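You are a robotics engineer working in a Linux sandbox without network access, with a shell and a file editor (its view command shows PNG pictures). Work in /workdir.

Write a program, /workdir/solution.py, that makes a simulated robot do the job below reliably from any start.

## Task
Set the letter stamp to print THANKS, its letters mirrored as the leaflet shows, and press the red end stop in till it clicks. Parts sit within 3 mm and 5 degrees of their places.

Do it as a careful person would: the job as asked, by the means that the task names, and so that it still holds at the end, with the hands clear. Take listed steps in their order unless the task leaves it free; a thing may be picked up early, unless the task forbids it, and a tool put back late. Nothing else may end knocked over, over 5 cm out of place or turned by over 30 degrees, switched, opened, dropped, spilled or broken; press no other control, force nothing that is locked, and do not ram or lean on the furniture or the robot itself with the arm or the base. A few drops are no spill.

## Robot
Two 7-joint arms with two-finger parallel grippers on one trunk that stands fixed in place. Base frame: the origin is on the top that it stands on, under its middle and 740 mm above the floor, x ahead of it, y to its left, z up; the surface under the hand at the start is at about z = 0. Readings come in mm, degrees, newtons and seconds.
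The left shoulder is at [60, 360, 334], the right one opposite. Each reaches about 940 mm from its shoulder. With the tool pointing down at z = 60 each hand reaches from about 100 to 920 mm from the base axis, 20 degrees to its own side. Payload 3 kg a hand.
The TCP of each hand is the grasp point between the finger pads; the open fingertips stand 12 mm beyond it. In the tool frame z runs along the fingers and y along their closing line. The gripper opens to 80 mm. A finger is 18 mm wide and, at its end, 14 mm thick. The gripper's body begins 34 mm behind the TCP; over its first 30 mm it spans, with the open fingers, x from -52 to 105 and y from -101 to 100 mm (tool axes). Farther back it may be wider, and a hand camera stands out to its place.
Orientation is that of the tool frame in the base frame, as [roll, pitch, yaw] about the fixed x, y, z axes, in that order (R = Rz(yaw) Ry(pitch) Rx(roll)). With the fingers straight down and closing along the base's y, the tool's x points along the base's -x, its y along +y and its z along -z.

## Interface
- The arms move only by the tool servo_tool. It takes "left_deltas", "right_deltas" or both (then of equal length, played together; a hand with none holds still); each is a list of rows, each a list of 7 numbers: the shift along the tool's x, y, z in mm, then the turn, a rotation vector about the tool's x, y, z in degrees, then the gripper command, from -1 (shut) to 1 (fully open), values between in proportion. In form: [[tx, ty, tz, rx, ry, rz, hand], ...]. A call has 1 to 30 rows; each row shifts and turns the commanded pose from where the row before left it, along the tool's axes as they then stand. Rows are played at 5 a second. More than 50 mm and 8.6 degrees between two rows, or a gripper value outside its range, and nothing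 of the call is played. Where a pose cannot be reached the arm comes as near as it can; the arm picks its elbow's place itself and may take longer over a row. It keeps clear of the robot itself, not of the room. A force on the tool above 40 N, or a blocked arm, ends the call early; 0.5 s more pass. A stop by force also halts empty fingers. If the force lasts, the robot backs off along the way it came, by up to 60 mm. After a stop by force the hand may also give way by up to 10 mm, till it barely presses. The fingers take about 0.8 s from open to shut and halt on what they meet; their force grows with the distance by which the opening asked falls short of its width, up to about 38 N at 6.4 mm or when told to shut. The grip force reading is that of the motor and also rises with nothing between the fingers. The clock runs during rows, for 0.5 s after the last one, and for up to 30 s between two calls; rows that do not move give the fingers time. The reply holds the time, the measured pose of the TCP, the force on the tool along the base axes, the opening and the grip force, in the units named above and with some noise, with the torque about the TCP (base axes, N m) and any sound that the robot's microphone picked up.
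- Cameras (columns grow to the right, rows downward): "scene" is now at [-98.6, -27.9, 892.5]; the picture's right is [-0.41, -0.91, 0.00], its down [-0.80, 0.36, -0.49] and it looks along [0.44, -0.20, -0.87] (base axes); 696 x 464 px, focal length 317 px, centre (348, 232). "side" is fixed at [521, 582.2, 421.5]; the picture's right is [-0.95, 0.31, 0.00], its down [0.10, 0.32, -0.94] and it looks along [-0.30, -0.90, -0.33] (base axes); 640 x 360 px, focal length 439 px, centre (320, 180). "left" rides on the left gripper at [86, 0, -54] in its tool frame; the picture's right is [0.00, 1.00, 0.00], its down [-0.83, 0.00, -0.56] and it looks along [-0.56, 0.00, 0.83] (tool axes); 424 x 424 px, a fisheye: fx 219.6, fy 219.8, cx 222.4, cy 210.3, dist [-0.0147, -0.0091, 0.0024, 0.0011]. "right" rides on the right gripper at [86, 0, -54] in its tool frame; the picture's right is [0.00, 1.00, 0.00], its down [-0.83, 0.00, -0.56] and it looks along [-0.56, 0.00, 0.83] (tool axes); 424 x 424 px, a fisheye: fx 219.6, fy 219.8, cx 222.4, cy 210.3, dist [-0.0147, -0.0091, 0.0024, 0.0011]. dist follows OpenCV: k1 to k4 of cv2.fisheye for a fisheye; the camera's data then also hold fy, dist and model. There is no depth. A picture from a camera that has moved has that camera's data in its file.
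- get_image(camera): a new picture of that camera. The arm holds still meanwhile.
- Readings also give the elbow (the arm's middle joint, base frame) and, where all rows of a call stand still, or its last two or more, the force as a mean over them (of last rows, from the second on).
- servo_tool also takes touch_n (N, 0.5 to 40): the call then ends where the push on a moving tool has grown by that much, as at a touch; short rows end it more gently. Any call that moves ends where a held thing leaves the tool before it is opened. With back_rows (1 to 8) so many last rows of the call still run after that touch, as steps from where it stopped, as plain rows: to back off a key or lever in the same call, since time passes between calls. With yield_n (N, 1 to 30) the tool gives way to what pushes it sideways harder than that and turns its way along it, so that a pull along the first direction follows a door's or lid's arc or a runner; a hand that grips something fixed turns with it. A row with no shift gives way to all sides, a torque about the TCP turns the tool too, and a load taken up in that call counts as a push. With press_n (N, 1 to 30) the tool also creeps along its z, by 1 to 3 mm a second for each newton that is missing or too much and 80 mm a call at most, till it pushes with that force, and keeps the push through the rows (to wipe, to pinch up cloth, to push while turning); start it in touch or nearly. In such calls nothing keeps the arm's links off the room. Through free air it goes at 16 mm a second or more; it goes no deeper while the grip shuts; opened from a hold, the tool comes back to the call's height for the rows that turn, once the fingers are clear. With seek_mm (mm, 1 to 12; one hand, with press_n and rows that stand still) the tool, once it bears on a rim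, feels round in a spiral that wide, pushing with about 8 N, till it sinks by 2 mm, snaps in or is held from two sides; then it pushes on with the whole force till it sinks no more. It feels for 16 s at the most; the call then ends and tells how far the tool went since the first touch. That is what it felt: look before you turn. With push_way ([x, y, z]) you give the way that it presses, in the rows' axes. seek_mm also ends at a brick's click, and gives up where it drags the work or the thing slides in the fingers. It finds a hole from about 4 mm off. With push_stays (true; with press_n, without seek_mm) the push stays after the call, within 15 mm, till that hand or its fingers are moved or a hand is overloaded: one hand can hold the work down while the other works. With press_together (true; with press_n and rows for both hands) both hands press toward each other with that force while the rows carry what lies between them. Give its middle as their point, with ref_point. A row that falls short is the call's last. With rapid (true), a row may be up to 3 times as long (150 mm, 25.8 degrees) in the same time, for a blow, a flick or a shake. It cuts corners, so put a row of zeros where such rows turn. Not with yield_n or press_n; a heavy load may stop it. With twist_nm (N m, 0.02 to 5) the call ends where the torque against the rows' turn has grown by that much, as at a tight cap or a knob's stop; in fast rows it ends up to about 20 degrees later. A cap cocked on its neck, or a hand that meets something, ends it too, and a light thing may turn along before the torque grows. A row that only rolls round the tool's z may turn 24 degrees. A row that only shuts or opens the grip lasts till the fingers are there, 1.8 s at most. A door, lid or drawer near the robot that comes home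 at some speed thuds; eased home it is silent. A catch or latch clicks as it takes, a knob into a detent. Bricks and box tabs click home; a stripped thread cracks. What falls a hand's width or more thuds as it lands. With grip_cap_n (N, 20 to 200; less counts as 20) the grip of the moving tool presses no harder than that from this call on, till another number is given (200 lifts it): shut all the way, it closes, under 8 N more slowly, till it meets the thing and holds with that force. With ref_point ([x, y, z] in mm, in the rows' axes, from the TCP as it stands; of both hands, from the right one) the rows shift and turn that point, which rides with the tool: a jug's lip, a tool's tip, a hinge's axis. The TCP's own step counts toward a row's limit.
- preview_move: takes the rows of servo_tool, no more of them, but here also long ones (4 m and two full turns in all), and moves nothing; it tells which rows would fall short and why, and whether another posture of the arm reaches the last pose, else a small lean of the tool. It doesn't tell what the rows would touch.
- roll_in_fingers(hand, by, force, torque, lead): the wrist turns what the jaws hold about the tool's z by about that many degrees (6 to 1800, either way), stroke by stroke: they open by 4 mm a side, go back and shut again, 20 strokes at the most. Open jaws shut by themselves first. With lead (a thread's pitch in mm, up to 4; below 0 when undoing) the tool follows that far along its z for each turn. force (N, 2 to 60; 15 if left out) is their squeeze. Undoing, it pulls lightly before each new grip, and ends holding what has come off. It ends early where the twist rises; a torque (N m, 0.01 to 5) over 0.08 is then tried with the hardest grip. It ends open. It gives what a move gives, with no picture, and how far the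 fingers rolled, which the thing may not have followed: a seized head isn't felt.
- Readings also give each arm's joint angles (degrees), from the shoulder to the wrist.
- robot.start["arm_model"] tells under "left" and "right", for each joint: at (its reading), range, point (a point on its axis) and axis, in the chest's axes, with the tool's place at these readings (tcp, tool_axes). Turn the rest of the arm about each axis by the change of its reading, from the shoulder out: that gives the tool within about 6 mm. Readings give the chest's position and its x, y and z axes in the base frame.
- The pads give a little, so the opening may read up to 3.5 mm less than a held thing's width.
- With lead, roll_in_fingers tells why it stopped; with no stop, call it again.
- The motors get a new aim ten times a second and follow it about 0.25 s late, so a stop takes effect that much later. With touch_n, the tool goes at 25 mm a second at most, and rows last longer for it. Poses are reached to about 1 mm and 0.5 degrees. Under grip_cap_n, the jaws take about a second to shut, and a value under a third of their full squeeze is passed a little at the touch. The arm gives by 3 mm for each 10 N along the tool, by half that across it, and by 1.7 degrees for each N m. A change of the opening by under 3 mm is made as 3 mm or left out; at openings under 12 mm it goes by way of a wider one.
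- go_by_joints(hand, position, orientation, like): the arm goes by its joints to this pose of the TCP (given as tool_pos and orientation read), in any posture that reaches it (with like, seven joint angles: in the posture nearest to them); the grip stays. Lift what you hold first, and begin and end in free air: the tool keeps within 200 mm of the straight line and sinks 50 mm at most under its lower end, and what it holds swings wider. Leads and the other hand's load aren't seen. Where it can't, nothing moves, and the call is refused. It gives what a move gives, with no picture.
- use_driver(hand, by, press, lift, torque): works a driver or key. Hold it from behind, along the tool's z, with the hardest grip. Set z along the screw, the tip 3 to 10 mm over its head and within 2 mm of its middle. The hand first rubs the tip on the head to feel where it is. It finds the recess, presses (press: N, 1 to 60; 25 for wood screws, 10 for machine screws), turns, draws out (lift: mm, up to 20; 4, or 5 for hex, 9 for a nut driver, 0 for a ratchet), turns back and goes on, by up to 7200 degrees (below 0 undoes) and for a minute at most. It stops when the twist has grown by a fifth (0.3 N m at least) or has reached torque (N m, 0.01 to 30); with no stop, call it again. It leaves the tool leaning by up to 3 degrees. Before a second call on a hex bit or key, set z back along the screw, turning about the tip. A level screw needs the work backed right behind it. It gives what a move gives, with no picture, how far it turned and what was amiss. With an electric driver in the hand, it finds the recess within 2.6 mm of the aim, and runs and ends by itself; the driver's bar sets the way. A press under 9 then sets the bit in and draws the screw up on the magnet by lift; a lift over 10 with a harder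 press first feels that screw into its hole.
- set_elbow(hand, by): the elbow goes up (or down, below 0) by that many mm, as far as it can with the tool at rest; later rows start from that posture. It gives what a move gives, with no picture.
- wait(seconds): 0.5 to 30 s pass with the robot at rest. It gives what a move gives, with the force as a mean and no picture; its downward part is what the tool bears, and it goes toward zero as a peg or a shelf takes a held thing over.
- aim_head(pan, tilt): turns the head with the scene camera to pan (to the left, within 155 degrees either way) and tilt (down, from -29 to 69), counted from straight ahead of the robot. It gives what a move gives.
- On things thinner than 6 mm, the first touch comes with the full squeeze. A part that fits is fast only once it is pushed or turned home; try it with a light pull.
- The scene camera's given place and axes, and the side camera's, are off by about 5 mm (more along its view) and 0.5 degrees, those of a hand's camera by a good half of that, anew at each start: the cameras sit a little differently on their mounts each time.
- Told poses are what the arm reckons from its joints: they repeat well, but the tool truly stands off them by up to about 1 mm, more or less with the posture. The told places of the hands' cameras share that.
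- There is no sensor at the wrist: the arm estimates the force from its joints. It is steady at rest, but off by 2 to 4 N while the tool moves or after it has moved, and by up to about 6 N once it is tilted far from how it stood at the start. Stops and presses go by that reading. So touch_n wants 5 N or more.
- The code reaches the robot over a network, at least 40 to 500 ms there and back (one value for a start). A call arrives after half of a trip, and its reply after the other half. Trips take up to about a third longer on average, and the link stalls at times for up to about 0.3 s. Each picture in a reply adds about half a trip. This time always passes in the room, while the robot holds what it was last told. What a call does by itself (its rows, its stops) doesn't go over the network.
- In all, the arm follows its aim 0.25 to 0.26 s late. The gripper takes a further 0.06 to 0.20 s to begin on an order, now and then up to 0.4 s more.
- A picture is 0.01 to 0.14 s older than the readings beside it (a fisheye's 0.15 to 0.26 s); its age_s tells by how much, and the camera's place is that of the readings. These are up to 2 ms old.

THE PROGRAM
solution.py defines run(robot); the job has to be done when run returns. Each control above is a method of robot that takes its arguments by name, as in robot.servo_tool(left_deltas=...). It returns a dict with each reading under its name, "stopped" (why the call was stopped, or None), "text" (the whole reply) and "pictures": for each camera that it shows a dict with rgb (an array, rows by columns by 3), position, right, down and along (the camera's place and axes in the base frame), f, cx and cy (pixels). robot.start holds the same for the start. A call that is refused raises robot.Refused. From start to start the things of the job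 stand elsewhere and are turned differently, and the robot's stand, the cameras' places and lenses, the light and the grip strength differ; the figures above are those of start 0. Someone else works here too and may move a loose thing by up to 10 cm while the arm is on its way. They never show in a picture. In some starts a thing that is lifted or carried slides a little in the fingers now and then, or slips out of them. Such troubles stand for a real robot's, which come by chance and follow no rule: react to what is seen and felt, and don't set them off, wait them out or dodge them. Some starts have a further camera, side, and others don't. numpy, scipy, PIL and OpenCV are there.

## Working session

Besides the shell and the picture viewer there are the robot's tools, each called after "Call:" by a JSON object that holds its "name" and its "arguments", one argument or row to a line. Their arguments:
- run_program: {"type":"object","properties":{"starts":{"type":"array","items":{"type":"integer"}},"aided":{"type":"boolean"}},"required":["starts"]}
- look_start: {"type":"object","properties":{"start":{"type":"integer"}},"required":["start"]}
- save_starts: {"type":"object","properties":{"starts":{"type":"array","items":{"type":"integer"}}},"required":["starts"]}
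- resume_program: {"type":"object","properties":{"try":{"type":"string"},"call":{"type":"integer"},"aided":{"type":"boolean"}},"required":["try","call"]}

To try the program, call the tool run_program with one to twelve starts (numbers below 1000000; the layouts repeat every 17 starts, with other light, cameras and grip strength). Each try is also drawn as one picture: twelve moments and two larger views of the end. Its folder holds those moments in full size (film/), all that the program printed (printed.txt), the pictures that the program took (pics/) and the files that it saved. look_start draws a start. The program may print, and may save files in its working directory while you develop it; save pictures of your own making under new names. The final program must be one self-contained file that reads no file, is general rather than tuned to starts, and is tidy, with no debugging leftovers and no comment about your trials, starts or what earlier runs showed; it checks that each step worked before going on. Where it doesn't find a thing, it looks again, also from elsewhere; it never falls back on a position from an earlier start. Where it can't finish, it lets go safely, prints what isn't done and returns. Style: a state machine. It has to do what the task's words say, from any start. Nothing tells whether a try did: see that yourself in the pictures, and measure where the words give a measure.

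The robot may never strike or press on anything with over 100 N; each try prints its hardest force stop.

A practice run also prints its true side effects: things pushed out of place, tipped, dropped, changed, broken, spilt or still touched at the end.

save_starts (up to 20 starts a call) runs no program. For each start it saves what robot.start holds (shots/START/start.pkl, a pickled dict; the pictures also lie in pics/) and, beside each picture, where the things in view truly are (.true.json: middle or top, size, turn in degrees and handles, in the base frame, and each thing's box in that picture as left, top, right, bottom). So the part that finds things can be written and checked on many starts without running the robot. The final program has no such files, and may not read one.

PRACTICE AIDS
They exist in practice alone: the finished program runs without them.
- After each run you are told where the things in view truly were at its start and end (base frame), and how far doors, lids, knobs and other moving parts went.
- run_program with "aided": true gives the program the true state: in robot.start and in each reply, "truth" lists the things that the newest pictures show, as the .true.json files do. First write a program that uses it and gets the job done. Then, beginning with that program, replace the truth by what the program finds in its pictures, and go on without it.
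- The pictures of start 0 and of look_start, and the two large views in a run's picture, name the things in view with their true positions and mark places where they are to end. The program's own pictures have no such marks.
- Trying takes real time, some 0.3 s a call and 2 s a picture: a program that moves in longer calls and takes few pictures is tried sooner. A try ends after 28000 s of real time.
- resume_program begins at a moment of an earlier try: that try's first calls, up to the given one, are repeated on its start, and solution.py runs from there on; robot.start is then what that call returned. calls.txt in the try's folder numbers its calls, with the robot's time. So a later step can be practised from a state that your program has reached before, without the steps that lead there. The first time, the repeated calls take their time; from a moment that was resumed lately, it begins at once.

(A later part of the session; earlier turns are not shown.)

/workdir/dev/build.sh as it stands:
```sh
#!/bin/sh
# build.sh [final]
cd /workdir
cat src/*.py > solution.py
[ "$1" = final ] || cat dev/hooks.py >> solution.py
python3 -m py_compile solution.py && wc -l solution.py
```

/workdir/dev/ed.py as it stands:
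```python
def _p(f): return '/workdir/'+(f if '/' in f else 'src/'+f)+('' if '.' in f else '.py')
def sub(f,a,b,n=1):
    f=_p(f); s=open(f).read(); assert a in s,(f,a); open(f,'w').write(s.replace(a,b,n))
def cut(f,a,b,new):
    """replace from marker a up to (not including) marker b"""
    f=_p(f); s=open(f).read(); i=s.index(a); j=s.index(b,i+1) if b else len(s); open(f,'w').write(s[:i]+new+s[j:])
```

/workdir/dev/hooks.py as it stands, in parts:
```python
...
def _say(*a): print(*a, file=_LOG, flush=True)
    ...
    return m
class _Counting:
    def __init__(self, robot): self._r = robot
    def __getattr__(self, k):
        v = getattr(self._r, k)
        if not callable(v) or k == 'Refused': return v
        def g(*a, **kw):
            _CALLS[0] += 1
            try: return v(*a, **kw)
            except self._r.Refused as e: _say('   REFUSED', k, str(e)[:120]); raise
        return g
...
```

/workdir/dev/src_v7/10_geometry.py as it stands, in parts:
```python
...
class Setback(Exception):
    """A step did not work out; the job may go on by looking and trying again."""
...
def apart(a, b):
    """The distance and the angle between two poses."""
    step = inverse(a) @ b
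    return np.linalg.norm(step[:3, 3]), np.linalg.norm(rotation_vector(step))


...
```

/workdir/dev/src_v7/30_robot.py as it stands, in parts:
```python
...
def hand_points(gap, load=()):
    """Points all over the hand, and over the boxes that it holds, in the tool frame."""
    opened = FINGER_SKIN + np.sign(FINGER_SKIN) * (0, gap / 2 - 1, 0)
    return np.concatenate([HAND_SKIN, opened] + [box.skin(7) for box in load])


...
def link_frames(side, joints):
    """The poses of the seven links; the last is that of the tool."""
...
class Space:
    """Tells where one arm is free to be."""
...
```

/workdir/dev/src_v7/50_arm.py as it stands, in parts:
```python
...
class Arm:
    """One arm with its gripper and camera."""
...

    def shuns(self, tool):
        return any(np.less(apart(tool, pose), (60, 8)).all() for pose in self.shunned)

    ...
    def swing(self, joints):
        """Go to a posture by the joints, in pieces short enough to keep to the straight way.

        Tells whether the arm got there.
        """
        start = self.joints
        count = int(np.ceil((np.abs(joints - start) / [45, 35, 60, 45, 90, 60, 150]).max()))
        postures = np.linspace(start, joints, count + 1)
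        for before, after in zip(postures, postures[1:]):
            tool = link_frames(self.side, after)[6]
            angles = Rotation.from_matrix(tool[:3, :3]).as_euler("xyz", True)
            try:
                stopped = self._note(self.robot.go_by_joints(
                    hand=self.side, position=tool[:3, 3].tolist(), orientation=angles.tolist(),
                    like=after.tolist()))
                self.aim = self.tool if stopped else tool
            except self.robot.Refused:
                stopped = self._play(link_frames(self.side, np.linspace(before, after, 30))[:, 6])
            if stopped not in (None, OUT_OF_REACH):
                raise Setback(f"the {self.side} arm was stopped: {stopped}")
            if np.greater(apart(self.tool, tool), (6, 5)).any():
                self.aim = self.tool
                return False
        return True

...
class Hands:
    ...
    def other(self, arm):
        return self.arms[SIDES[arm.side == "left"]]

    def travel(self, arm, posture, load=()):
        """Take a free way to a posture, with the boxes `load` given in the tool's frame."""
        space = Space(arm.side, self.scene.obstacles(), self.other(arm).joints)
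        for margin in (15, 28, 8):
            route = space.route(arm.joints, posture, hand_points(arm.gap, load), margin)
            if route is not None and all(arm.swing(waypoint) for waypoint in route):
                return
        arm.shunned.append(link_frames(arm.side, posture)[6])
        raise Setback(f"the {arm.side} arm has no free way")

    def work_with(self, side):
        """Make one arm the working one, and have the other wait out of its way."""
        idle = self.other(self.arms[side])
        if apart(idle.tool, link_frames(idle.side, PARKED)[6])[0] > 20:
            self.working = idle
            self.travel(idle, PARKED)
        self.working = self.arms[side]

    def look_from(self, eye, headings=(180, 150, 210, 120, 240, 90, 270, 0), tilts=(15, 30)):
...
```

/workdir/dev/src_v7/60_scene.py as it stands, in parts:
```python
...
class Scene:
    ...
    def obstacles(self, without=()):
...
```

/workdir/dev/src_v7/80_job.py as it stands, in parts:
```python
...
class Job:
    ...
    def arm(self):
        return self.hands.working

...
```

Call:
{"name": "run_program", "arguments": {
  "starts": [512,513,514,515,516,520,523,537,540,554,557,562]
}}

```text
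start 512: the program ran to its end; ended at 374 s after 229 calls; force stops 0; side effects: none; picture: runs/022_start512/film.png
truly, at the start (base frame, mm): letter t block middle [250.0, -265.0, 15.0], turned -130.0 degrees; letter h block middle [274.0, -320.0, 15.0], turned 81.0 degrees; letter a block middle [353.0, -392.0, 15.0], turned 2.0 degrees; letter n block middle [217.0, -35.0, 15.0], turned -173.0 degrees; letter k block middle [295.0, -500.0, 15.0], turned -81.0 degrees; letter s block middle [249.0, -143.0, 15.0], turned -22.0 degrees; end stop middle [282.0, -41.0, 8.0], turned 11.0 degrees; stamp leaflet middle [589.0, -263.0, 133.0], turned -100.0 degrees; stamp holder middle [325.0, -172.0, 41.0], turned -90.0 degrees; letter e block middle [335.0, 38.0, 15.0], turned -96.0 degrees; letter r block middle [265.0, -377.0, 15.0], turned -86.0 degrees; gold diamond middle [410.0, 213.0, 13.0], turned -96.0 degrees
truly, at the end (base frame, mm): letter t block middle [326.0, -239.0, 79.0], turned -90.0 degrees; letter h block middle [326.0, -217.0, 79.0], turned 90.0 degrees; letter a block middle [325.0, -192.0, 79.0], turned -90.0 degrees; letter n block middle [326.0, -167.0, 79.0], turned 90.0 degrees; letter k block middle [325.0, -143.0, 79.0], turned -90.0 degrees; letter s block middle [325.0, -122.0, 79.0], turned -90.0 degrees; end stop middle [326.0, -103.0, 71.0], turned 89.0 degrees
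The letter T is in the slot.
The letter H is in the slot.
The letter A is in the slot.
The letter N is in the slot.
The letter K is in the slot.
GRIP: the fingers missed the letter S
The letter S is in the slot.
The end stop is in the slot.
Done: the stamp is set to THANKS and its end stop has clicked.

start 513: the program ran to its end; ended at 468 s after 256 calls; force stops 0; side effects: none; picture: runs/022_start513/film.png
truly, at the start (base frame, mm): letter t block middle [205.0, -116.0, 15.0], turned 6.0 degrees; letter h block middle [221.0, -392.0, 15.0], turned 176.0 degrees; letter a block middle [433.0, -240.0, 15.0], turned -32.0 degrees; letter n block middle [278.0, 72.0, 15.0], turned -161.0 degrees; letter k block middle [315.0, -375.0, 15.0], turned 116.0 degrees; letter s block middle [145.0, -244.0, 15.0], turned -48.0 degrees; end stop middle [429.0, -136.0, 8.0], turned 127.0 degrees; stamp leaflet middle [600.0, -240.0, 133.0], turned -92.0 degrees; stamp holder middle [325.0, -172.0, 41.0], turned -90.0 degrees; letter r block middle [265.0, -377.0, 15.0], turned -86.0 degrees; letter e block middle [335.0, 38.0, 15.0], turned -96.0 degrees; gold diamond middle [410.0, 213.0, 13.0], turned -96.0 degrees
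truly, at the end (base frame, mm): letter t block middle [325.0, -240.0, 79.0], turned -90.0 degrees; letter h block middle [325.0, -217.0, 79.0], turned -90.0 degrees; letter a block middle [325.0, -192.0, 79.0], turned -90.0 degrees; letter n block middle [325.0, -167.0, 79.0], turned 90.0 degrees; letter k block middle [325.0, -143.0, 79.0], turned -90.0 degrees; letter s block middle [326.0, -122.0, 79.0], turned -90.0 degrees; end stop middle [325.0, -103.0, 71.0], turned 90.0 degrees
The letter T is in the slot.
The letter H is in the slot.
The letter A is in the slot.
The letter N is in the slot.
The letter K is in the slot.
The letter S is in the slot.
The end stop is in the slot.
Done: the stamp is set to THANKS and its end stop has clicked.

start 514: the program ran to its end; ended at 423 s after 258 calls; force stops 0; side effects: none; picture: runs/022_start514/film.png
truly, at the start (base frame, mm): letter t block middle [100.0, -160.0, 15.0], turned 4.0 degrees; letter h block middle [427.0, -250.0, 15.0], turned 84.0 degrees; letter a block middle [424.0, -175.0, 15.0], turned 135.0 degrees; letter n block middle [331.0, 0.0, 15.0], turned -7.0 degrees; letter k block middle [159.0, -221.0, 15.0], turned -93.0 degrees; letter s block middle [305.0, -112.0, 15.0], turned 167.0 degrees; end stop middle [422.0, -301.0, 8.0], turned 148.0 degrees; stamp leaflet middle [603.0, -246.0, 133.0], turned -86.0 degrees; letter e block middle [335.0, -62.0, 15.0], turned -96.0 degrees; stamp holder middle [325.0, -272.0, 41.0], turned -90.0 degrees; gold diamond middle [410.0, 113.0, 13.0], turned -96.0 degrees; letter r block middle [265.0, -477.0, 15.0], turned -86.0 degrees; beige diamond middle [335.0, 113.0, 8.0], turned -83.0 degrees; gold diamond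 middle [410.0, 198.0, 13.0], turned -111.0 degrees
truly, at the end (base frame, mm): letter t block middle [325.0, -339.0, 79.0], turned -90.0 degrees; letter h block middle [325.0, -317.0, 79.0], turned 90.0 degrees; letter a block middle [325.0, -292.0, 79.0], turned -90.0 degrees; letter n block middle [325.0, -266.0, 79.0], turned -90.0 degrees; letter k block middle [325.0, -243.0, 79.0], turned -90.0 degrees; letter s block middle [325.0, -222.0, 79.0], turned -90.0 degrees; end stop middle [325.0, -203.0, 71.0], turned 90.0 degrees
The letter T is in the slot.
The letter H is in the slot.
The letter A is in the slot.
The letter N is in the slot.
The letter K is in the slot.
The letter S is in the slot.
The end stop is in the slot.
Done: the stamp is set to THANKS and its end stop has clicked.

start 515: the program ran to its end; ended at 369 s after 226 calls; force stops 0; side effects: none; picture: runs/022_start515/film.png
truly, at the start (base frame, mm): letter t block middle [438.0, -58.0, 15.0], turned -44.0 degrees; letter h block middle [188.0, -234.0, 15.0], turned -22.0 degrees; letter a block middle [271.0, -309.0, 15.0], turned 111.0 degrees; letter n block middle [132.0, -139.0, 15.0], turned -89.0 degrees; letter k block middle [126.0, -46.0, 15.0], turned -169.0 degrees; letter s block middle [339.0, 78.0, 15.0], turned -123.0 degrees; end stop middle [235.0, -116.0, 8.0], turned 56.0 degrees; stamp leaflet middle [594.0, -66.0, 133.0], turned -86.0 degrees; letter r block middle [265.0, -377.0, 15.0], turned -86.0 degrees; stamp holder middle [325.0, -172.0, 41.0], turned -90.0 degrees; letter e block middle [335.0, 38.0, 15.0], turned -96.0 degrees; gold diamond middle [410.0, 213.0, 13.0], turned -96.0 degrees
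truly, at the end (base frame, mm): letter t block middle [326.0, -239.0, 79.0], turned -90.0 degrees; letter h block middle [325.0, -217.0, 79.0], turned -90.0 degrees; letter a block middle [325.0, -192.0, 79.0], turned -90.0 degrees; letter n block middle [325.0, -167.0, 79.0], turned -90.0 degrees; letter k block middle [325.0, -143.0, 79.0], turned -90.0 degrees; letter s block middle [324.0, -123.0, 79.0], turned -90.0 degrees; end stop middle [325.0, -103.0, 71.0], turned 90.0 degrees
The letter T is in the slot.
The letter H is in the slot.
The letter A is in the slot.
The letter N is in the slot.
The letter K is in the slot.
The letter S is in the slot.
The end stop is in the slot.
Done: the stamp is set to THANKS and its end stop has clicked.

start 516: the program ran to its end; ended at 379 s after 228 calls; force stops 0; side effects: none; picture: runs/022_start516/film.png
truly, at the start (base frame, mm): letter t block middle [460.0, 114.0, 15.0], turned -114.0 degrees; letter h block middle [382.0, -321.0, 15.0], turned 78.0 degrees; letter a block middle [309.0, -324.0, 15.0], turned 15.0 degrees; letter n block middle [436.0, -109.0, 15.0], turned -99.0 degrees; letter k block middle [410.0, -378.0, 15.0], turned -176.0 degrees; letter s block middle [431.0, -256.0, 15.0], turned -108.0 degrees; end stop middle [120.0, 13.0, 8.0], turned 170.0 degrees; stamp leaflet middle [596.0, -173.0, 133.0], turned -89.0 degrees; letter r block middle [265.0, -377.0, 15.0], turned -86.0 degrees; stamp holder middle [325.0, -172.0, 41.0], turned -90.0 degrees; letter e block middle [335.0, 38.0, 15.0], turned -96.0 degrees; gold diamond middle [410.0, 213.0, 13.0], turned -96.0 degrees
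truly, at the end (base frame, mm): letter t block middle [326.0, -239.0, 79.0], turned -90.0 degrees; letter h block middle [326.0, -217.0, 79.0], turned 90.0 degrees; letter a block middle [326.0, -192.0, 79.0], turned -90.0 degrees; letter n block middle [326.0, -166.0, 79.0], turned -90.0 degrees; letter k block middle [326.0, -143.0, 79.0], turned -90.0 degrees; letter s block middle [325.0, -122.0, 79.0], turned -90.0 degrees; end stop middle [325.0, -103.0, 71.0], turned 90.0 degrees
The letter T is in the slot.
The letter H is in the slot.
The letter A is in the slot.
The letter N is in the slot.
The letter K is in the slot.
The letter S is in the slot.
The end stop is in the slot.
Done: the stamp is set to THANKS and its end stop has clicked.

start 520: the program ran to its end; ended at 537 s after 344 calls; force stops 0; side effects: none; picture: runs/022_start520/film.png
truly, at the start (base frame, mm): letter t block middle [161.0, -576.0, 15.0], turned -126.0 degrees; letter h block middle [444.0, -475.0, 15.0], turned -37.0 degrees; letter a block middle [418.0, -612.0, 15.0], turned 117.0 degrees; letter n block middle [355.0, -218.0, 15.0], turned -58.0 degrees; letter k block middle [439.0, -364.0, 15.0], turned 73.0 degrees; letter s block middle [219.0, -476.0, 15.0], turned 47.0 degrees; end stop middle [217.0, -340.0, 8.0], turned 40.0 degrees; letter r block middle [265.0, -677.0, 15.0], turned -86.0 degrees; gold diamond middle [410.0, -87.0, 13.0], turned -96.0 degrees; gold diamond middle [410.0, -2.0, 13.0], turned -111.0 degrees; beige diamond middle [335.0, -87.0, 8.0], turned -83.0 degrees; gold diamond middle [335.0, -2.0, 13.0], turned -101.0 degrees; sample mosaic middle [567.0, 148.0, 68.0], turned -90.0 degrees; black diamond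 middle [260.0, -87.0, 17.0], turned -88.0 degrees; black diamond middle [260.0, -2.0, 17.0], turned -97.0 degrees; letter e block middle [335.0, -262.0, 15.0], turned -96.0 degrees
truly, at the end (base frame, mm): letter t block middle [326.0, -539.0, 79.0], turned -90.0 degrees; letter h block middle [326.0, -517.0, 79.0], turned -90.0 degrees; letter a block middle [326.0, -492.0, 79.0], turned -90.0 degrees; letter n block middle [326.0, -466.0, 79.0], turned -90.0 degrees; letter k block middle [326.0, -443.0, 79.0], turned -90.0 degrees; letter s block middle [326.0, -422.0, 79.0], turned -90.0 degrees; end stop middle [326.0, -403.0, 71.0], turned 90.0 degrees
GRIP: the fingers missed the letter T
The letter T is in the slot.
The letter H is in the slot.
The letter A is in the slot.
The letter N is in the slot.
CARRY: the left arm was stopped: stopped (left hand): the held thing left the tool; the commanded pose is now the measured one
The letter K is in the slot.
The letter S is in the slot.
The end stop is in the slot.
Done: the stamp is set to THANKS and its end stop has clicked.

start 523: the program ran to its end; ended at 476 s after 269 calls; force stops 0; side effects: none; picture: runs/022_start523/film.png
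truly, at the start (base frame, mm): letter t block middle [440.0, -48.0, 15.0], turned 56.0 degrees; letter h block middle [184.0, -437.0, 15.0], turned 91.0 degrees; letter a block middle [351.0, -539.0, 15.0], turned -140.0 degrees; letter n block middle [246.0, -329.0, 15.0], turned -103.0 degrees; letter k block middle [160.0, -234.0, 15.0], turned -74.0 degrees; letter s block middle [222.0, -210.0, 15.0], turned -50.0 degrees; end stop middle [399.0, -217.0, 8.0], turned 2.0 degrees; stamp leaflet middle [596.0, -148.0, 133.0], turned -83.0 degrees; gold diamond middle [410.0, 113.0, 13.0], turned -96.0 degrees; letter r block middle [265.0, -477.0, 15.0], turned -86.0 degrees; letter e block middle [335.0, -62.0, 15.0], turned -96.0 degrees; stamp holder middle [325.0, -272.0, 41.0], turned -90.0 degrees; gold diamond middle [410.0, 198.0, 13.0], turned -111.0 degrees; beige diamond middle [335.0, 113.0, 8.0], turned -83.0 degrees; gold diamond middle [335.0, 198.0, 13.0], turned -101.0 degrees; black diamond middle [260.0, 113.0, 17.0], turned -88.0 degrees
truly, at the end (base frame, mm): letter t block middle [326.0, -340.0, 79.0], turned -90.0 degrees; letter h block middle [326.0, -318.0, 79.0], turned -90.0 degrees; letter a block middle [326.0, -293.0, 79.0], turned -90.0 degrees; letter n block middle [326.0, -267.0, 79.0], turned -90.0 degrees; letter k block middle [326.0, -243.0, 79.0], turned -90.0 degrees; letter s block middle [325.0, -223.0, 79.0], turned -90.0 degrees; end stop middle [326.0, -203.0, 71.0], turned 90.0 degrees
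The letter T is in the slot.
The letter H is in the slot.
The letter A is in the slot.
The letter N is in the slot.
The letter K is in the slot.
The letter S is in the slot.
The end stop is in the slot.
Done: the stamp is set to THANKS and its end stop has clicked.

start 537: the program ran to its end; ended at 506 s after 292 calls; force stops 1, the hardest at 62 N; side effects: none; picture: runs/022_start537/film.png
truly, at the start (base frame, mm): letter t block middle [160.0, -576.0, 15.0], turned -126.0 degrees; letter h block middle [444.0, -475.0, 15.0], turned -37.0 degrees; letter a block middle [418.0, -612.0, 15.0], turned 117.0 degrees; letter n block middle [355.0, -218.0, 15.0], turned -58.0 degrees; letter k block middle [438.0, -364.0, 15.0], turned 73.0 degrees; letter s block middle [219.0, -476.0, 15.0], turned 47.0 degrees; end stop middle [217.0, -341.0, 8.0], turned 40.0 degrees; sample mosaic middle [567.0, 148.0, 68.0], turned -90.0 degrees; gold diamond middle [410.0, -87.0, 13.0], turned -96.0 degrees; gold diamond middle [410.0, -2.0, 13.0], turned -111.0 degrees; letter r block middle [265.0, -677.0, 15.0], turned -86.0 degrees; gold diamond middle [335.0, -2.0, 13.0], turned -101.0 degrees; beige diamond middle [335.0, -87.0, 8.0], turned -83.0 degrees; black diamond middle [260.0, -87.0, 17.0], turned -88.0 degrees; black diamond middle [260.0, -2.0, 17.0], turned -97.0 degrees; letter e block middle [335.0, -262.0, 15.0], turned -96.0 degrees
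truly, at the end (base frame, mm): letter t block middle [326.0, -539.0, 79.0], turned -90.0 degrees; letter h block middle [326.0, -515.0, 79.0], turned -90.0 degrees; letter a block middle [325.0, -490.0, 79.0], turned -90.0 degrees; letter n block middle [326.0, -465.0, 79.0], turned -90.0 degrees; letter k block middle [325.0, -441.0, 79.0], turned -90.0 degrees; letter s block middle [325.0, -421.0, 79.0], turned -90.0 degrees; end stop middle [325.0, -403.0, 71.0], turned 90.0 degrees
The letter T is in the slot.
The letter H is in the slot.
The letter A is in the slot.
The letter N is in the slot.
The letter K is in the slot.
CARRY: the right arm was stopped: stopped (right hand): the held thing left the tool; the commanded pose is now the measured one
The letter S is in the slot.
APPROACH: the right arm was stopped: stopped (right hand): the force on the tool passed its limit at 62 N (the readings are from after the stop); the commanded pose is now the measured one
The end stop is in the slot.
Done: the stamp is set to THANKS and its end stop has clicked.

start 540: the program ran to its end; ended at 424 s after 292 calls; force stops 0; side effects: none; picture: runs/022_start540/film.png
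truly, at the start (base frame, mm): letter t block middle [440.0, -48.0, 15.0], turned 56.0 degrees; letter h block middle [184.0, -437.0, 15.0], turned 91.0 degrees; letter a block middle [351.0, -539.0, 15.0], turned -140.0 degrees; letter n block middle [246.0, -329.0, 15.0], turned -103.0 degrees; letter k block middle [160.0, -234.0, 15.0], turned -74.0 degrees; letter s block middle [222.0, -210.0, 15.0], turned -50.0 degrees; end stop middle [399.0, -217.0, 8.0], turned 2.0 degrees; stamp leaflet middle [596.0, -148.0, 133.0], turned -83.0 degrees; letter r block middle [265.0, -477.0, 15.0], turned -86.0 degrees; letter e block middle [335.0, -62.0, 15.0], turned -96.0 degrees; stamp holder middle [325.0, -272.0, 41.0], turned -90.0 degrees; gold diamond middle [410.0, 113.0, 13.0], turned -96.0 degrees
truly, at the end (base frame, mm): letter t block middle [326.0, -339.0, 79.0], turned -90.0 degrees; letter h block middle [326.0, -317.0, 79.0], turned -90.0 degrees; letter a block middle [326.0, -292.0, 79.0], turned -90.0 degrees; letter n block middle [326.0, -267.0, 79.0], turned -90.0 degrees; letter k block middle [325.0, -243.0, 79.0], turned -90.0 degrees; letter s block middle [325.0, -222.0, 79.0], turned -90.0 degrees; end stop middle [325.0, -203.0, 71.0], turned 90.0 degrees
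The letter T is in the slot.
GRIP: the right arm was stopped: stopped in row 4 (right hand): the held thing left the tool; the commanded pose is now the measured one
The letter H is in the slot.
The letter A is in the slot.
The letter N is in the slot.
The letter K is in the slot.
The letter S is in the slot.
The end stop is in the slot.
Done: the stamp is set to THANKS and its end stop has clicked.

start 554: the program ran to its end; ended at 670 s after 369 calls; force stops 0; side effects: none; picture: runs/022_start554/film.png
truly, at the start (base frame, mm): letter t block middle [161.0, -576.0, 15.0], turned -126.0 degrees; letter h block middle [444.0, -475.0, 15.0], turned -37.0 degrees; letter a block middle [418.0, -612.0, 15.0], turned 117.0 degrees; letter n block middle [355.0, -218.0, 15.0], turned -58.0 degrees; letter k block middle [439.0, -364.0, 15.0], turned 73.0 degrees; letter s block middle [219.0, -476.0, 15.0], turned 47.0 degrees; end stop middle [217.0, -340.0, 8.0], turned 40.0 degrees; sample mosaic middle [567.0, 148.0, 68.0], turned -90.0 degrees; letter r block middle [265.0, -677.0, 15.0], turned -86.0 degrees; gold diamond middle [410.0, -2.0, 13.0], turned -111.0 degrees; gold diamond middle [410.0, -87.0, 13.0], turned -96.0 degrees
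truly, at the end (base frame, mm): letter t block middle [325.0, -539.0, 79.0], turned -90.0 degrees; letter h block middle [325.0, -517.0, 79.0], turned -90.0 degrees; letter a block middle [325.0, -492.0, 79.0], turned -90.0 degrees; letter n block middle [325.0, -467.0, 79.0], turned -90.0 degrees; letter k block middle [325.0, -443.0, 79.0], turned -90.0 degrees; letter s block middle [324.0, -423.0, 79.0], turned -90.0 degrees; end stop middle [325.0, -403.0, 71.0], turned 90.0 degrees
The letter T is in the slot.
The letter H is in the slot.
GRIP: the fingers missed the letter A
GRIP: the right arm was stopped: stopped in row 9 (right hand): the held thing left the tool; the commanded pose is now the measured one
SET_DOWN: the right arm was stopped: stopped in row 4 (right hand): the held thing left the tool; the commanded pose is now the measured one
GRIP: the right arm was stopped: stopped in row 9 (right hand): the held thing left the tool; the commanded pose is now the measured one
GRIP: the right arm was stopped: stopped in row 9 (right hand): the held thing left the tool; the commanded pose is now the measured one
The letter A is in the slot.
The letter N is in the slot.
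The letter K is in the slot.
The letter S is in the slot.
The end stop is in the slot.
Done: the stamp is set to THANKS and its end stop has clicked.

start 557: the program ran to its end; ended at 500 s after 264 calls; force stops 0; side effects: none; picture: runs/022_start557/film.png
truly, at the start (base frame, mm): letter t block middle [440.0, -48.0, 15.0], turned 56.0 degrees; letter h block middle [184.0, -437.0, 15.0], turned 91.0 degrees; letter a block middle [351.0, -539.0, 15.0], turned -140.0 degrees; letter n block middle [246.0, -329.0, 15.0], turned -103.0 degrees; letter k block middle [160.0, -234.0, 15.0], turned -74.0 degrees; letter s block middle [222.0, -210.0, 15.0], turned -50.0 degrees; end stop middle [399.0, -217.0, 8.0], turned 2.0 degrees; stamp leaflet middle [596.0, -148.0, 133.0], turned -83.0 degrees; letter r block middle [265.0, -477.0, 15.0], turned -86.0 degrees; stamp holder middle [325.0, -272.0, 41.0], turned -90.0 degrees; letter e block middle [335.0, -62.0, 15.0], turned -96.0 degrees; gold diamond middle [410.0, 113.0, 13.0], turned -96.0 degrees
truly, at the end (base frame, mm): letter t block middle [326.0, -339.0, 79.0], turned -90.0 degrees; letter h block middle [326.0, -317.0, 79.0], turned -90.0 degrees; letter a block middle [326.0, -292.0, 79.0], turned -90.0 degrees; letter n block middle [326.0, -267.0, 79.0], turned -90.0 degrees; letter k block middle [326.0, -243.0, 79.0], turned -90.0 degrees; letter s block middle [325.0, -222.0, 79.0], turned -90.0 degrees; end stop middle [326.0, -203.0, 71.0], turned 90.0 degrees
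The letter T is in the slot.
The letter H is in the slot.
The letter A is in the slot.
The letter N is in the slot.
The letter K is in the slot.
The letter S is in the slot.
The end stop is in the slot.
Done: the stamp is set to THANKS and its end stop has clicked.

start 562: the program ran to its end; ended at 385 s after 257 calls; force stops 0; side effects: none; picture: runs/022_start562/film.png
truly, at the start (base frame, mm): letter t block middle [228.0, -47.0, 15.0], turned -57.0 degrees; letter h block middle [364.0, -178.0, 15.0], turned 53.0 degrees; letter a block middle [393.0, -290.0, 15.0], turned 151.0 degrees; letter n block middle [151.0, -219.0, 15.0], turned 151.0 degrees; letter k block middle [288.0, -384.0, 15.0], turned 23.0 degrees; letter s block middle [129.0, -26.0, 15.0], turned 39.0 degrees; end stop middle [128.0, -147.0, 8.0], turned -29.0 degrees; stamp leaflet middle [537.0, -108.0, 133.0], turned -91.0 degrees; stamp holder middle [275.0, -222.0, 41.0], turned -90.0 degrees; letter r block middle [215.0, -427.0, 15.0], turned -86.0 degrees; letter e block middle [285.0, -12.0, 15.0], turned -96.0 degrees; gold diamond middle [360.0, 163.0, 13.0], turned -96.0 degrees
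truly, at the end (base frame, mm): letter t block middle [276.0, -289.0, 79.0], turned -90.0 degrees; letter h block middle [275.0, -267.0, 79.0], turned 90.0 degrees; letter a block middle [276.0, -242.0, 79.0], turned -90.0 degrees; letter n block middle [276.0, -216.0, 79.0], turned 90.0 degrees; letter k block middle [276.0, -193.0, 79.0], turned -90.0 degrees; letter s block middle [275.0, -172.0, 79.0], turned -90.0 degrees; end stop middle [275.0, -153.0, 71.0], turned 90.0 degrees
The letter T is in the slot.
The letter H is in the slot.
The letter A is in the slot.
The letter N is in the slot.
The letter K is in the slot.
The letter S is in the slot.
The end stop is in the slot.
Done: the stamp is set to THANKS and its end stop has clicked.
```

```bash
cd /workdir; n=$(grep -n "passed its limit" runs/022_start537/trace.txt | head -1 | cut -d: -f1); sed -n "$((n-12)),$((n+32))p" runs/022_start537/trace.txt | grep -v refine | cut -c1-190; ls runs/022_start537 runs/022_start537/film | tr '\n' ' '
```

```text
  inslot S [-0.1  0.1 -0.2][-0.4  0.2 -0.2]
CHOOSE cpu37
  plan end stop right stage tilt -18 [ 212.4 -344.8    8. ] -140 up [-1.  0.  0.] -> [ 146.4 -552.3   16.2] -18
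APPROACH cpu41
   #214 t365 r [ 324.6 -422.   138.3] rel[-50.4  -0.6 138.3] h90 t36 gap45.3 F[ 1.1  1.3 -0.7] q[73, 64, -97, 162, 77, 104, 3]  
   #215 t373 r [ 335.9 -434.5  203.2] rel[-37.9  10.6 203.2] h115 t57 gap45.3 F[ 1.7  2.5 -0.3] q[68, 38, -113, 163, 73, 104, -13]  
   #216 t375 r [ 312.6 -469.   233.6] rel[ -3.5 -12.9 233.6] h134 t87 gap45.3 F[ 0.1  2.1 -0.5] q[59, 11, -126, 166, 68, 104, -29]  
   REFUSED go_by_joints it found no way there; nothing moved
   #218 t383 r [ 277.2 -487.3  227.2] rel[ 14.6 -48.3 227.2] h136 t119 gap45.3 F[ 1.   0.3 -0.3] q[-16, 33, -60, 165, 75, 138, -57]  
   #219 t385 r [ 306.5 -515.4   92.3] rel[ 42.9 -19.2  92.3] h90 t72 gap45.3 F[-7.8  9.  22.1] q[-14, 25, -50, 163, 91, 93, -28]  
   #220 t386 r [ 306.6 -515.3   92.7] rel[ 42.8 -19.1  92.7] h90 t71 gap45.1 F[-4.2  4.   9.4] q[-14, 24, -50, 164, 91, 92, -28]  STOP stopped (right hand): the force on the tool passed its 
  SETBACK the right arm was stopped: stopped (right hand): the force on the tool passed its limit at 62 N (the readings are from after the stop); the commanded pose is now the measured one
RECOVER cpu47
CHOOSE cpu47
  plan end stop right stage tilt -18 [ 212.4 -344.8    8. ] -140 up [-1.  0.  0.] -> [ 146.4 -552.3   16.2] -18
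APPROACH cpu50
   #221 t395 r [ 242.6 -407.9  144. ] rel[-65.  -82.6 144. ] h157 t60 gap45.3 F[1.9 1.5 0.5] q[-5, 1, -50, 166, 41, 81, -43]  
   #222 t397 r [ 198.5 -448.4  140.4] rel[ -24.7 -126.9  140.4] h-149 t12 gap45.3 F[1.1 2.2 0.4] q[8, -21, -55, 168, -8, 70, -59]  
   #223 t400 r [ 381.9 -517.   182.5] rel[ 44.8  56.2 182.5] h103 t9 gap45.3 F[-1.3 -0.4  0.5] q[-17, -20, -13, 168, 72, 25, -15]  
   #224 t403 r [ 232.7 -506.4  164.3] rel[ 33.5 -92.9 164.3] h-15 t12 gap45.3 F[-0.1 -0.2  0.9] q[-45, -19, 32, 168, 152, -20, 29]  
   #225 t404 r [ 241.5 -429.3  106.9] rel[-43.6 -83.8 106.9] h-3 t-4 gap45.3 F[-0.8  0.4  0.5] q[-38, 3, 40, 163, 149, -23, 34]  
   #226 t406 r [ 214.1 -344.6   56.4] rel[-128.4 -110.7   56.4] h10 t-18 gap45.3 F[-0.2 -0.1  0.3] q[-24, 24, 39, 157, 148, -26, 37]  
   #227 t407 r [ 214.1 -344.7   56.5] rel[-128.3 -110.7   56.5] h10 t-18 gap45.3 F[-0.1 -0.1  0.3] q[-24, 24, 39, 157, 148, -26, 37]  
   look 29 (call 228)
GRIP cpu54
   #229 t408 r [ 214.6 -343.3   56.6] rel[-129.7 -110.2   56.6] h9 t-18 gap45.3 F[-0.5 -0.5 -0.1] q[-24, 24, 39, 157, 148, -26, 37]  
   #230 t410 r [ 214.9 -343.7   16.4] rel[-129.3 -109.9   16.4] h9 t-18 gap45.3 F[-0.6  0.2  0.5] q[-13, 31, 30, 156, 140, -20, 46]  
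   #231 t412 r [ 214.9 -343.7   16.5] rel[-129.3 -109.9   16.5] h9 t-18 gap31.7 F[0.1 1.  0. ] q[-13, 30, 30, 156, 140, -20, 46]  
   #232 t413 r [ 214.7 -343.6   56.4] rel[-129.4 -110.1   56.4] h9 t-18 gap31.7 F[-0.9  0.3 -0.2] q[-24, 24, 39, 157, 148, -26, 38]  
CARRY cpu54
   #233 t415 r [ 264.2 -495.8  123. ] rel[ 23.1 -61.4 123. ] h2 t-6 gap31.7 F[-0.1  0.1  0. ] q[-34, 4, 21, 156, 148, -26, 13]  
   #234 t417 r [ 146.6 -552.    81. ] rel[  78.7 -179.3   81. ] h0 t-18 gap31.7 F[ 0.5  0.4 -1. ] q[-48, 16, 5, 154, 149, -27, -12]  
SET_DOWN cpu54
   #235 t419 r [ 146.1 -552.4   46.4] rel[  79.1 -179.8   46.4] h0 t-18 gap31.7 F[-0.1  0.3  0.9] q[-43, 23, 2, 153, 144, -22, -6]  
   #236 t422 r [ 145.8 -552.5   16.5] rel[  79.2 -180.1   16.5] h0 t-18 gap31.7 F[0.8 0.8 3.4] q[-38, 29, -2, 152, 141, -17, 0]  
   #237 t423 r [ 145.8 -552.4   15.6] rel[  79.1 -180.1   15.6] h0 t-18 gap45.8 F[ 0.7  1.  -0.1] q[-38, 29, -2, 152, 141, -17, 0]  
   #238 t425 r [ 146.1 -551.9   81.1] rel[  78.6 -179.8   81.1] h0 t-18 gap45.8 F[ 1.2  1.5 -0.1] q[-49, 16, 7, 154, 148, -27, -12]  
   #239 t426 r [ 146.2 -551.9   80.8] rel[  78.6 -179.7   80.8] h0 t-18 gap45.8 F[ 0.9  1.6 -0.2] q[-49, 16, 7, 154, 148, -27, -12]  
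   look 30 (call 240)
  known {'E': (335.0, -262.0, 12.0, -97), 'R': (265.0, -677.0, 12.0, -86)} strays [array([ -41.6, -260.4,   12. ]), array([ -41.6, -191.4,   12. ]), array([ 148.4, -550.8,   12. ])]
CHOOSE cpu54
SEARCH cpu54
   #241 t429 r [ 215.9 -689.2   90.1] rel[ 216.2 -110.7   90.1] h61 t-3 gap45.8 F[-0.7 -0.1  0.3] q[-51, 5, -2, 161, 72, 4, -6]  
runs/022_start537: calls.txt film film.png pics printed.txt solution.py trace.txt views.pkl  runs/022_start537/film: 00_0s.png 01_25s.png 02_50s.png 03_74s.png 04_97s.png 05_125s.png 06_169s.png 07_213s.png 08_266s.png 09_330s.png 10_417s.png 11_506s.png 
```

```bash
cd /workdir; grep -c REFUSED runs/0{16,17,18,19,22}*/trace.txt | grep -v ":0" | sed 's/runs.//; s/.trace.txt//' | tr '\n' ' '; echo; python3 - <<'E'
import re,glob
for f in sorted(glob.glob('/workdir/runs/0[12][67892]*/trace.txt')):
    if '012_' in f or '409' in f: continue
    L=open(f).read().splitlines()
    for i,l in enumerate(L):
        if 'REFUSED' in l:
            g=lambda s:' '.join(re.findall(r' [lr] \[[^\]]*\]| t-?\d+ gap|q\[[^\]]*\]',s))
            prev=next(x for x in L[i::-1] if ' q[' in x); nxt=next(x for x in L[i:] if ' q[' in x)
            print(f.split('/')[3][9:],l[25:45],g(prev),'=>',g(nxt))
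E
grep -n "217\|^218\|^219" runs/022_start537/calls.txt | head -5 | cut -c1-400
```

```text
016_start327:1 016_start333:2 017_start401:1 017_start403:2 017_start409:2 017_start410:1 018_start409:5 019_start503:3 019_start505:2 022_start512:1 022_start537:1 
327 t found no way there  r [  55.9 -190.5  155. ]  t50 gap q[-25, 64, 90, 161, -38, 94, 40] =>  r [ 202.  -209.3  123.3]  t53 gap q[-26, 70, 88, 162, -72, 121, 16]
333 t found no way there  r [ 301.2 -598.2  193.1]  t2 gap q[-20, -8, -2, 157, 125, -22, -179] =>  r [ 456.2 -508.9  279.9]  t-46 gap q[21, -29, -33, 158, 97, -3, -96]
333 t found no way there  r [ 456.2 -508.9  279.9]  t-46 gap q[21, -29, -33, 158, 97, -3, -96] =>  r [ 324.7 -418.6  136.6]  t24 gap q[-21, -18, 0, 172, 35, 41, 40]
401 t found no way there  r [ 299.6 -597.4  191.7]  t2 gap q[-20, -8, -2, 157, 126, -23, -178] =>  r [ 455.3 -510.   277.2]  t-45 gap q[16, -28, -29, 159, 96, -1, -93]
403 t found no way there  r [ 491.2 -321.2  203.5]  t33 gap q[-10, -10, 8, 157, -83, 8, -85] =>  r [ 325.2 -192.3  137. ]  t24 gap q[-6, 8, 11, 153, -126, -28, -136]
403 t found no way there  l [ 469.9 -233.3  125. ]  t30 gap q[62, 48, 0, 77, -34, 64, -63] =>  l [ 427.6 -271.7  124.9]  t30 gap q[52, 63, 4, 50, 21, 86, 49]
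410 t found no way there  r [ 508.7 -328.5  209.6]  t30 gap q[-12, -10, 12, 156, -66, 13, -68] =>  r [ 325.1 -193.   136.7]  t24 gap q[-10, 8, 14, 153, -126, -28, -136]
503 t found no way there  r [ 237.2 -454.3  192.5]  t-5 gap q[26, -10, -79, 155, 17, 90, -74] =>  r [ 231.2 -488.8  153.9]  t62 gap q[18, 13, -86, 159, 44, 90, -32]
503 t found no way there  r [ 434.  -250.3  234.8]  t-2 gap q[-28, -27, 47, 155, 25, 46, 46] =>  r [ 366.  -348.1  120.1]  t-32 gap q[-63, -44, 93, 162, 29, 44, 103]
503 t found no way there  r [ 393.9 -578.   515.9]  t51 gap q[-30, -55, 2, 159, 86, 14, 22] =>  r [ 260.1 -715.2  381.3]  t66 gap q[-39, -47, -24, 164, 102, 19, 4]
505 t found no way there  r [ 491.6 -321.7  203.6]  t33 gap q[-10, -10, 8, 157, -84, 7, -84] =>  r [ 323.9 -191.8  136.4]  t24 gap q[-7, 8, 12, 154, -125, -28, -137]
505 t found no way there  l [ 470.1 -232.7  124.2]  t30 gap q[60, 48, 2, 79, -36, 63, -64] =>  l [ 425.8 -272.5  124.6]  t30 gap q[51, 63, 5, 50, 20, 86, 49]
512 t found no way there  r [ 507.9 -328.5  209. ]  t30 gap q[-12, -10, 12, 156, -67, 13, -68] =>  r [ 324.7 -193.9  136.9]  t24 gap q[-10, 8, 15, 153, -127, -28, -135]
537 t found no way there  r [ 312.6 -469.   233.6]  t87 gap q[59, 11, -126, 166, 68, 104, -29] =>  r [ 277.2 -487.3  227.2]  t119 gap q[-16, 33, -60, 165, 75, 138, -57]
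217:217 382.6 s servo_tool
218:218 384.6 s go_by_joints
219:219 385.6 s go_by_joints
```

```bash
cd /workdir; cat > /tmp/e8.py <<'E'
exec(open('/workdir/dev/ed.py').read())
sub('50_arm','''    def shuns(self, tool):''','''    def is_at(self, tool):
        return np.less(apart(self.tool, tool), (6, 5)).all()

    def shuns(self, tool):''')
sub('50_arm','''        Tells whether the arm got there.
''','''        Tells whether the arm got there; it goes no farther once it has strayed from that way.
''')
sub('50_arm','''            if np.greater(apart(self.tool, tool), (6, 5)).any():
                self.aim''','''            if not self.is_at(tool) or np.abs(self.joints - after).max() > 8:
                self.aim''')
cut('50_arm','''    def travel(self''','''    def work_with''','''    def travel(self, arm, posture, load=()):
        """Take a free way to a posture, with the boxes `load` given in the tool's frame.

        The way is planned anew whenever the arm has strayed from it.
        """
        space = Space(arm.side, self.scene.obstacles(), self.other(arm).joints)
        goal, too_wide = link_frames(arm.side, posture)[6], np.inf
        for margin in (15, 15, 28, 15, 8, 8):
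            if margin < too_wide:
                route = space.route(arm.joints, posture, hand_points(arm.gap, load), margin)
                if route is None:
                    too_wide = margin
                elif all(map(arm.swing, route)) or arm.is_at(goal):
                    return
        arm.shunned.append(goal)
        raise Setback(f"the {arm.side} arm has no free way")

''')
sub('dev/hooks.py','''            try: return v(*a, **kw)
''','''            try:
                r = v(*a, **kw)
                if k == 'go_by_joints':
                    dev = np.abs(np.array(r[kw['hand'] + '_joint angles']) - kw['like']).max()
                    if dev > 3: _say(f'   DEVIATION {dev:.0f}', np.round(kw['like']))
                return r
''')
sub('dev/hooks.py','''class _Counting''','''_w0 = Arm.swing
def _swing(self, joints):
    r = _w0(self, joints)
    if not r: _say('   STRAYED', np.round(joints))
    return r
Arm.swing = _swing
class _Counting''')
E
python3 /tmp/e8.py; dev/build.sh
```

```text
2130 solution.py
```

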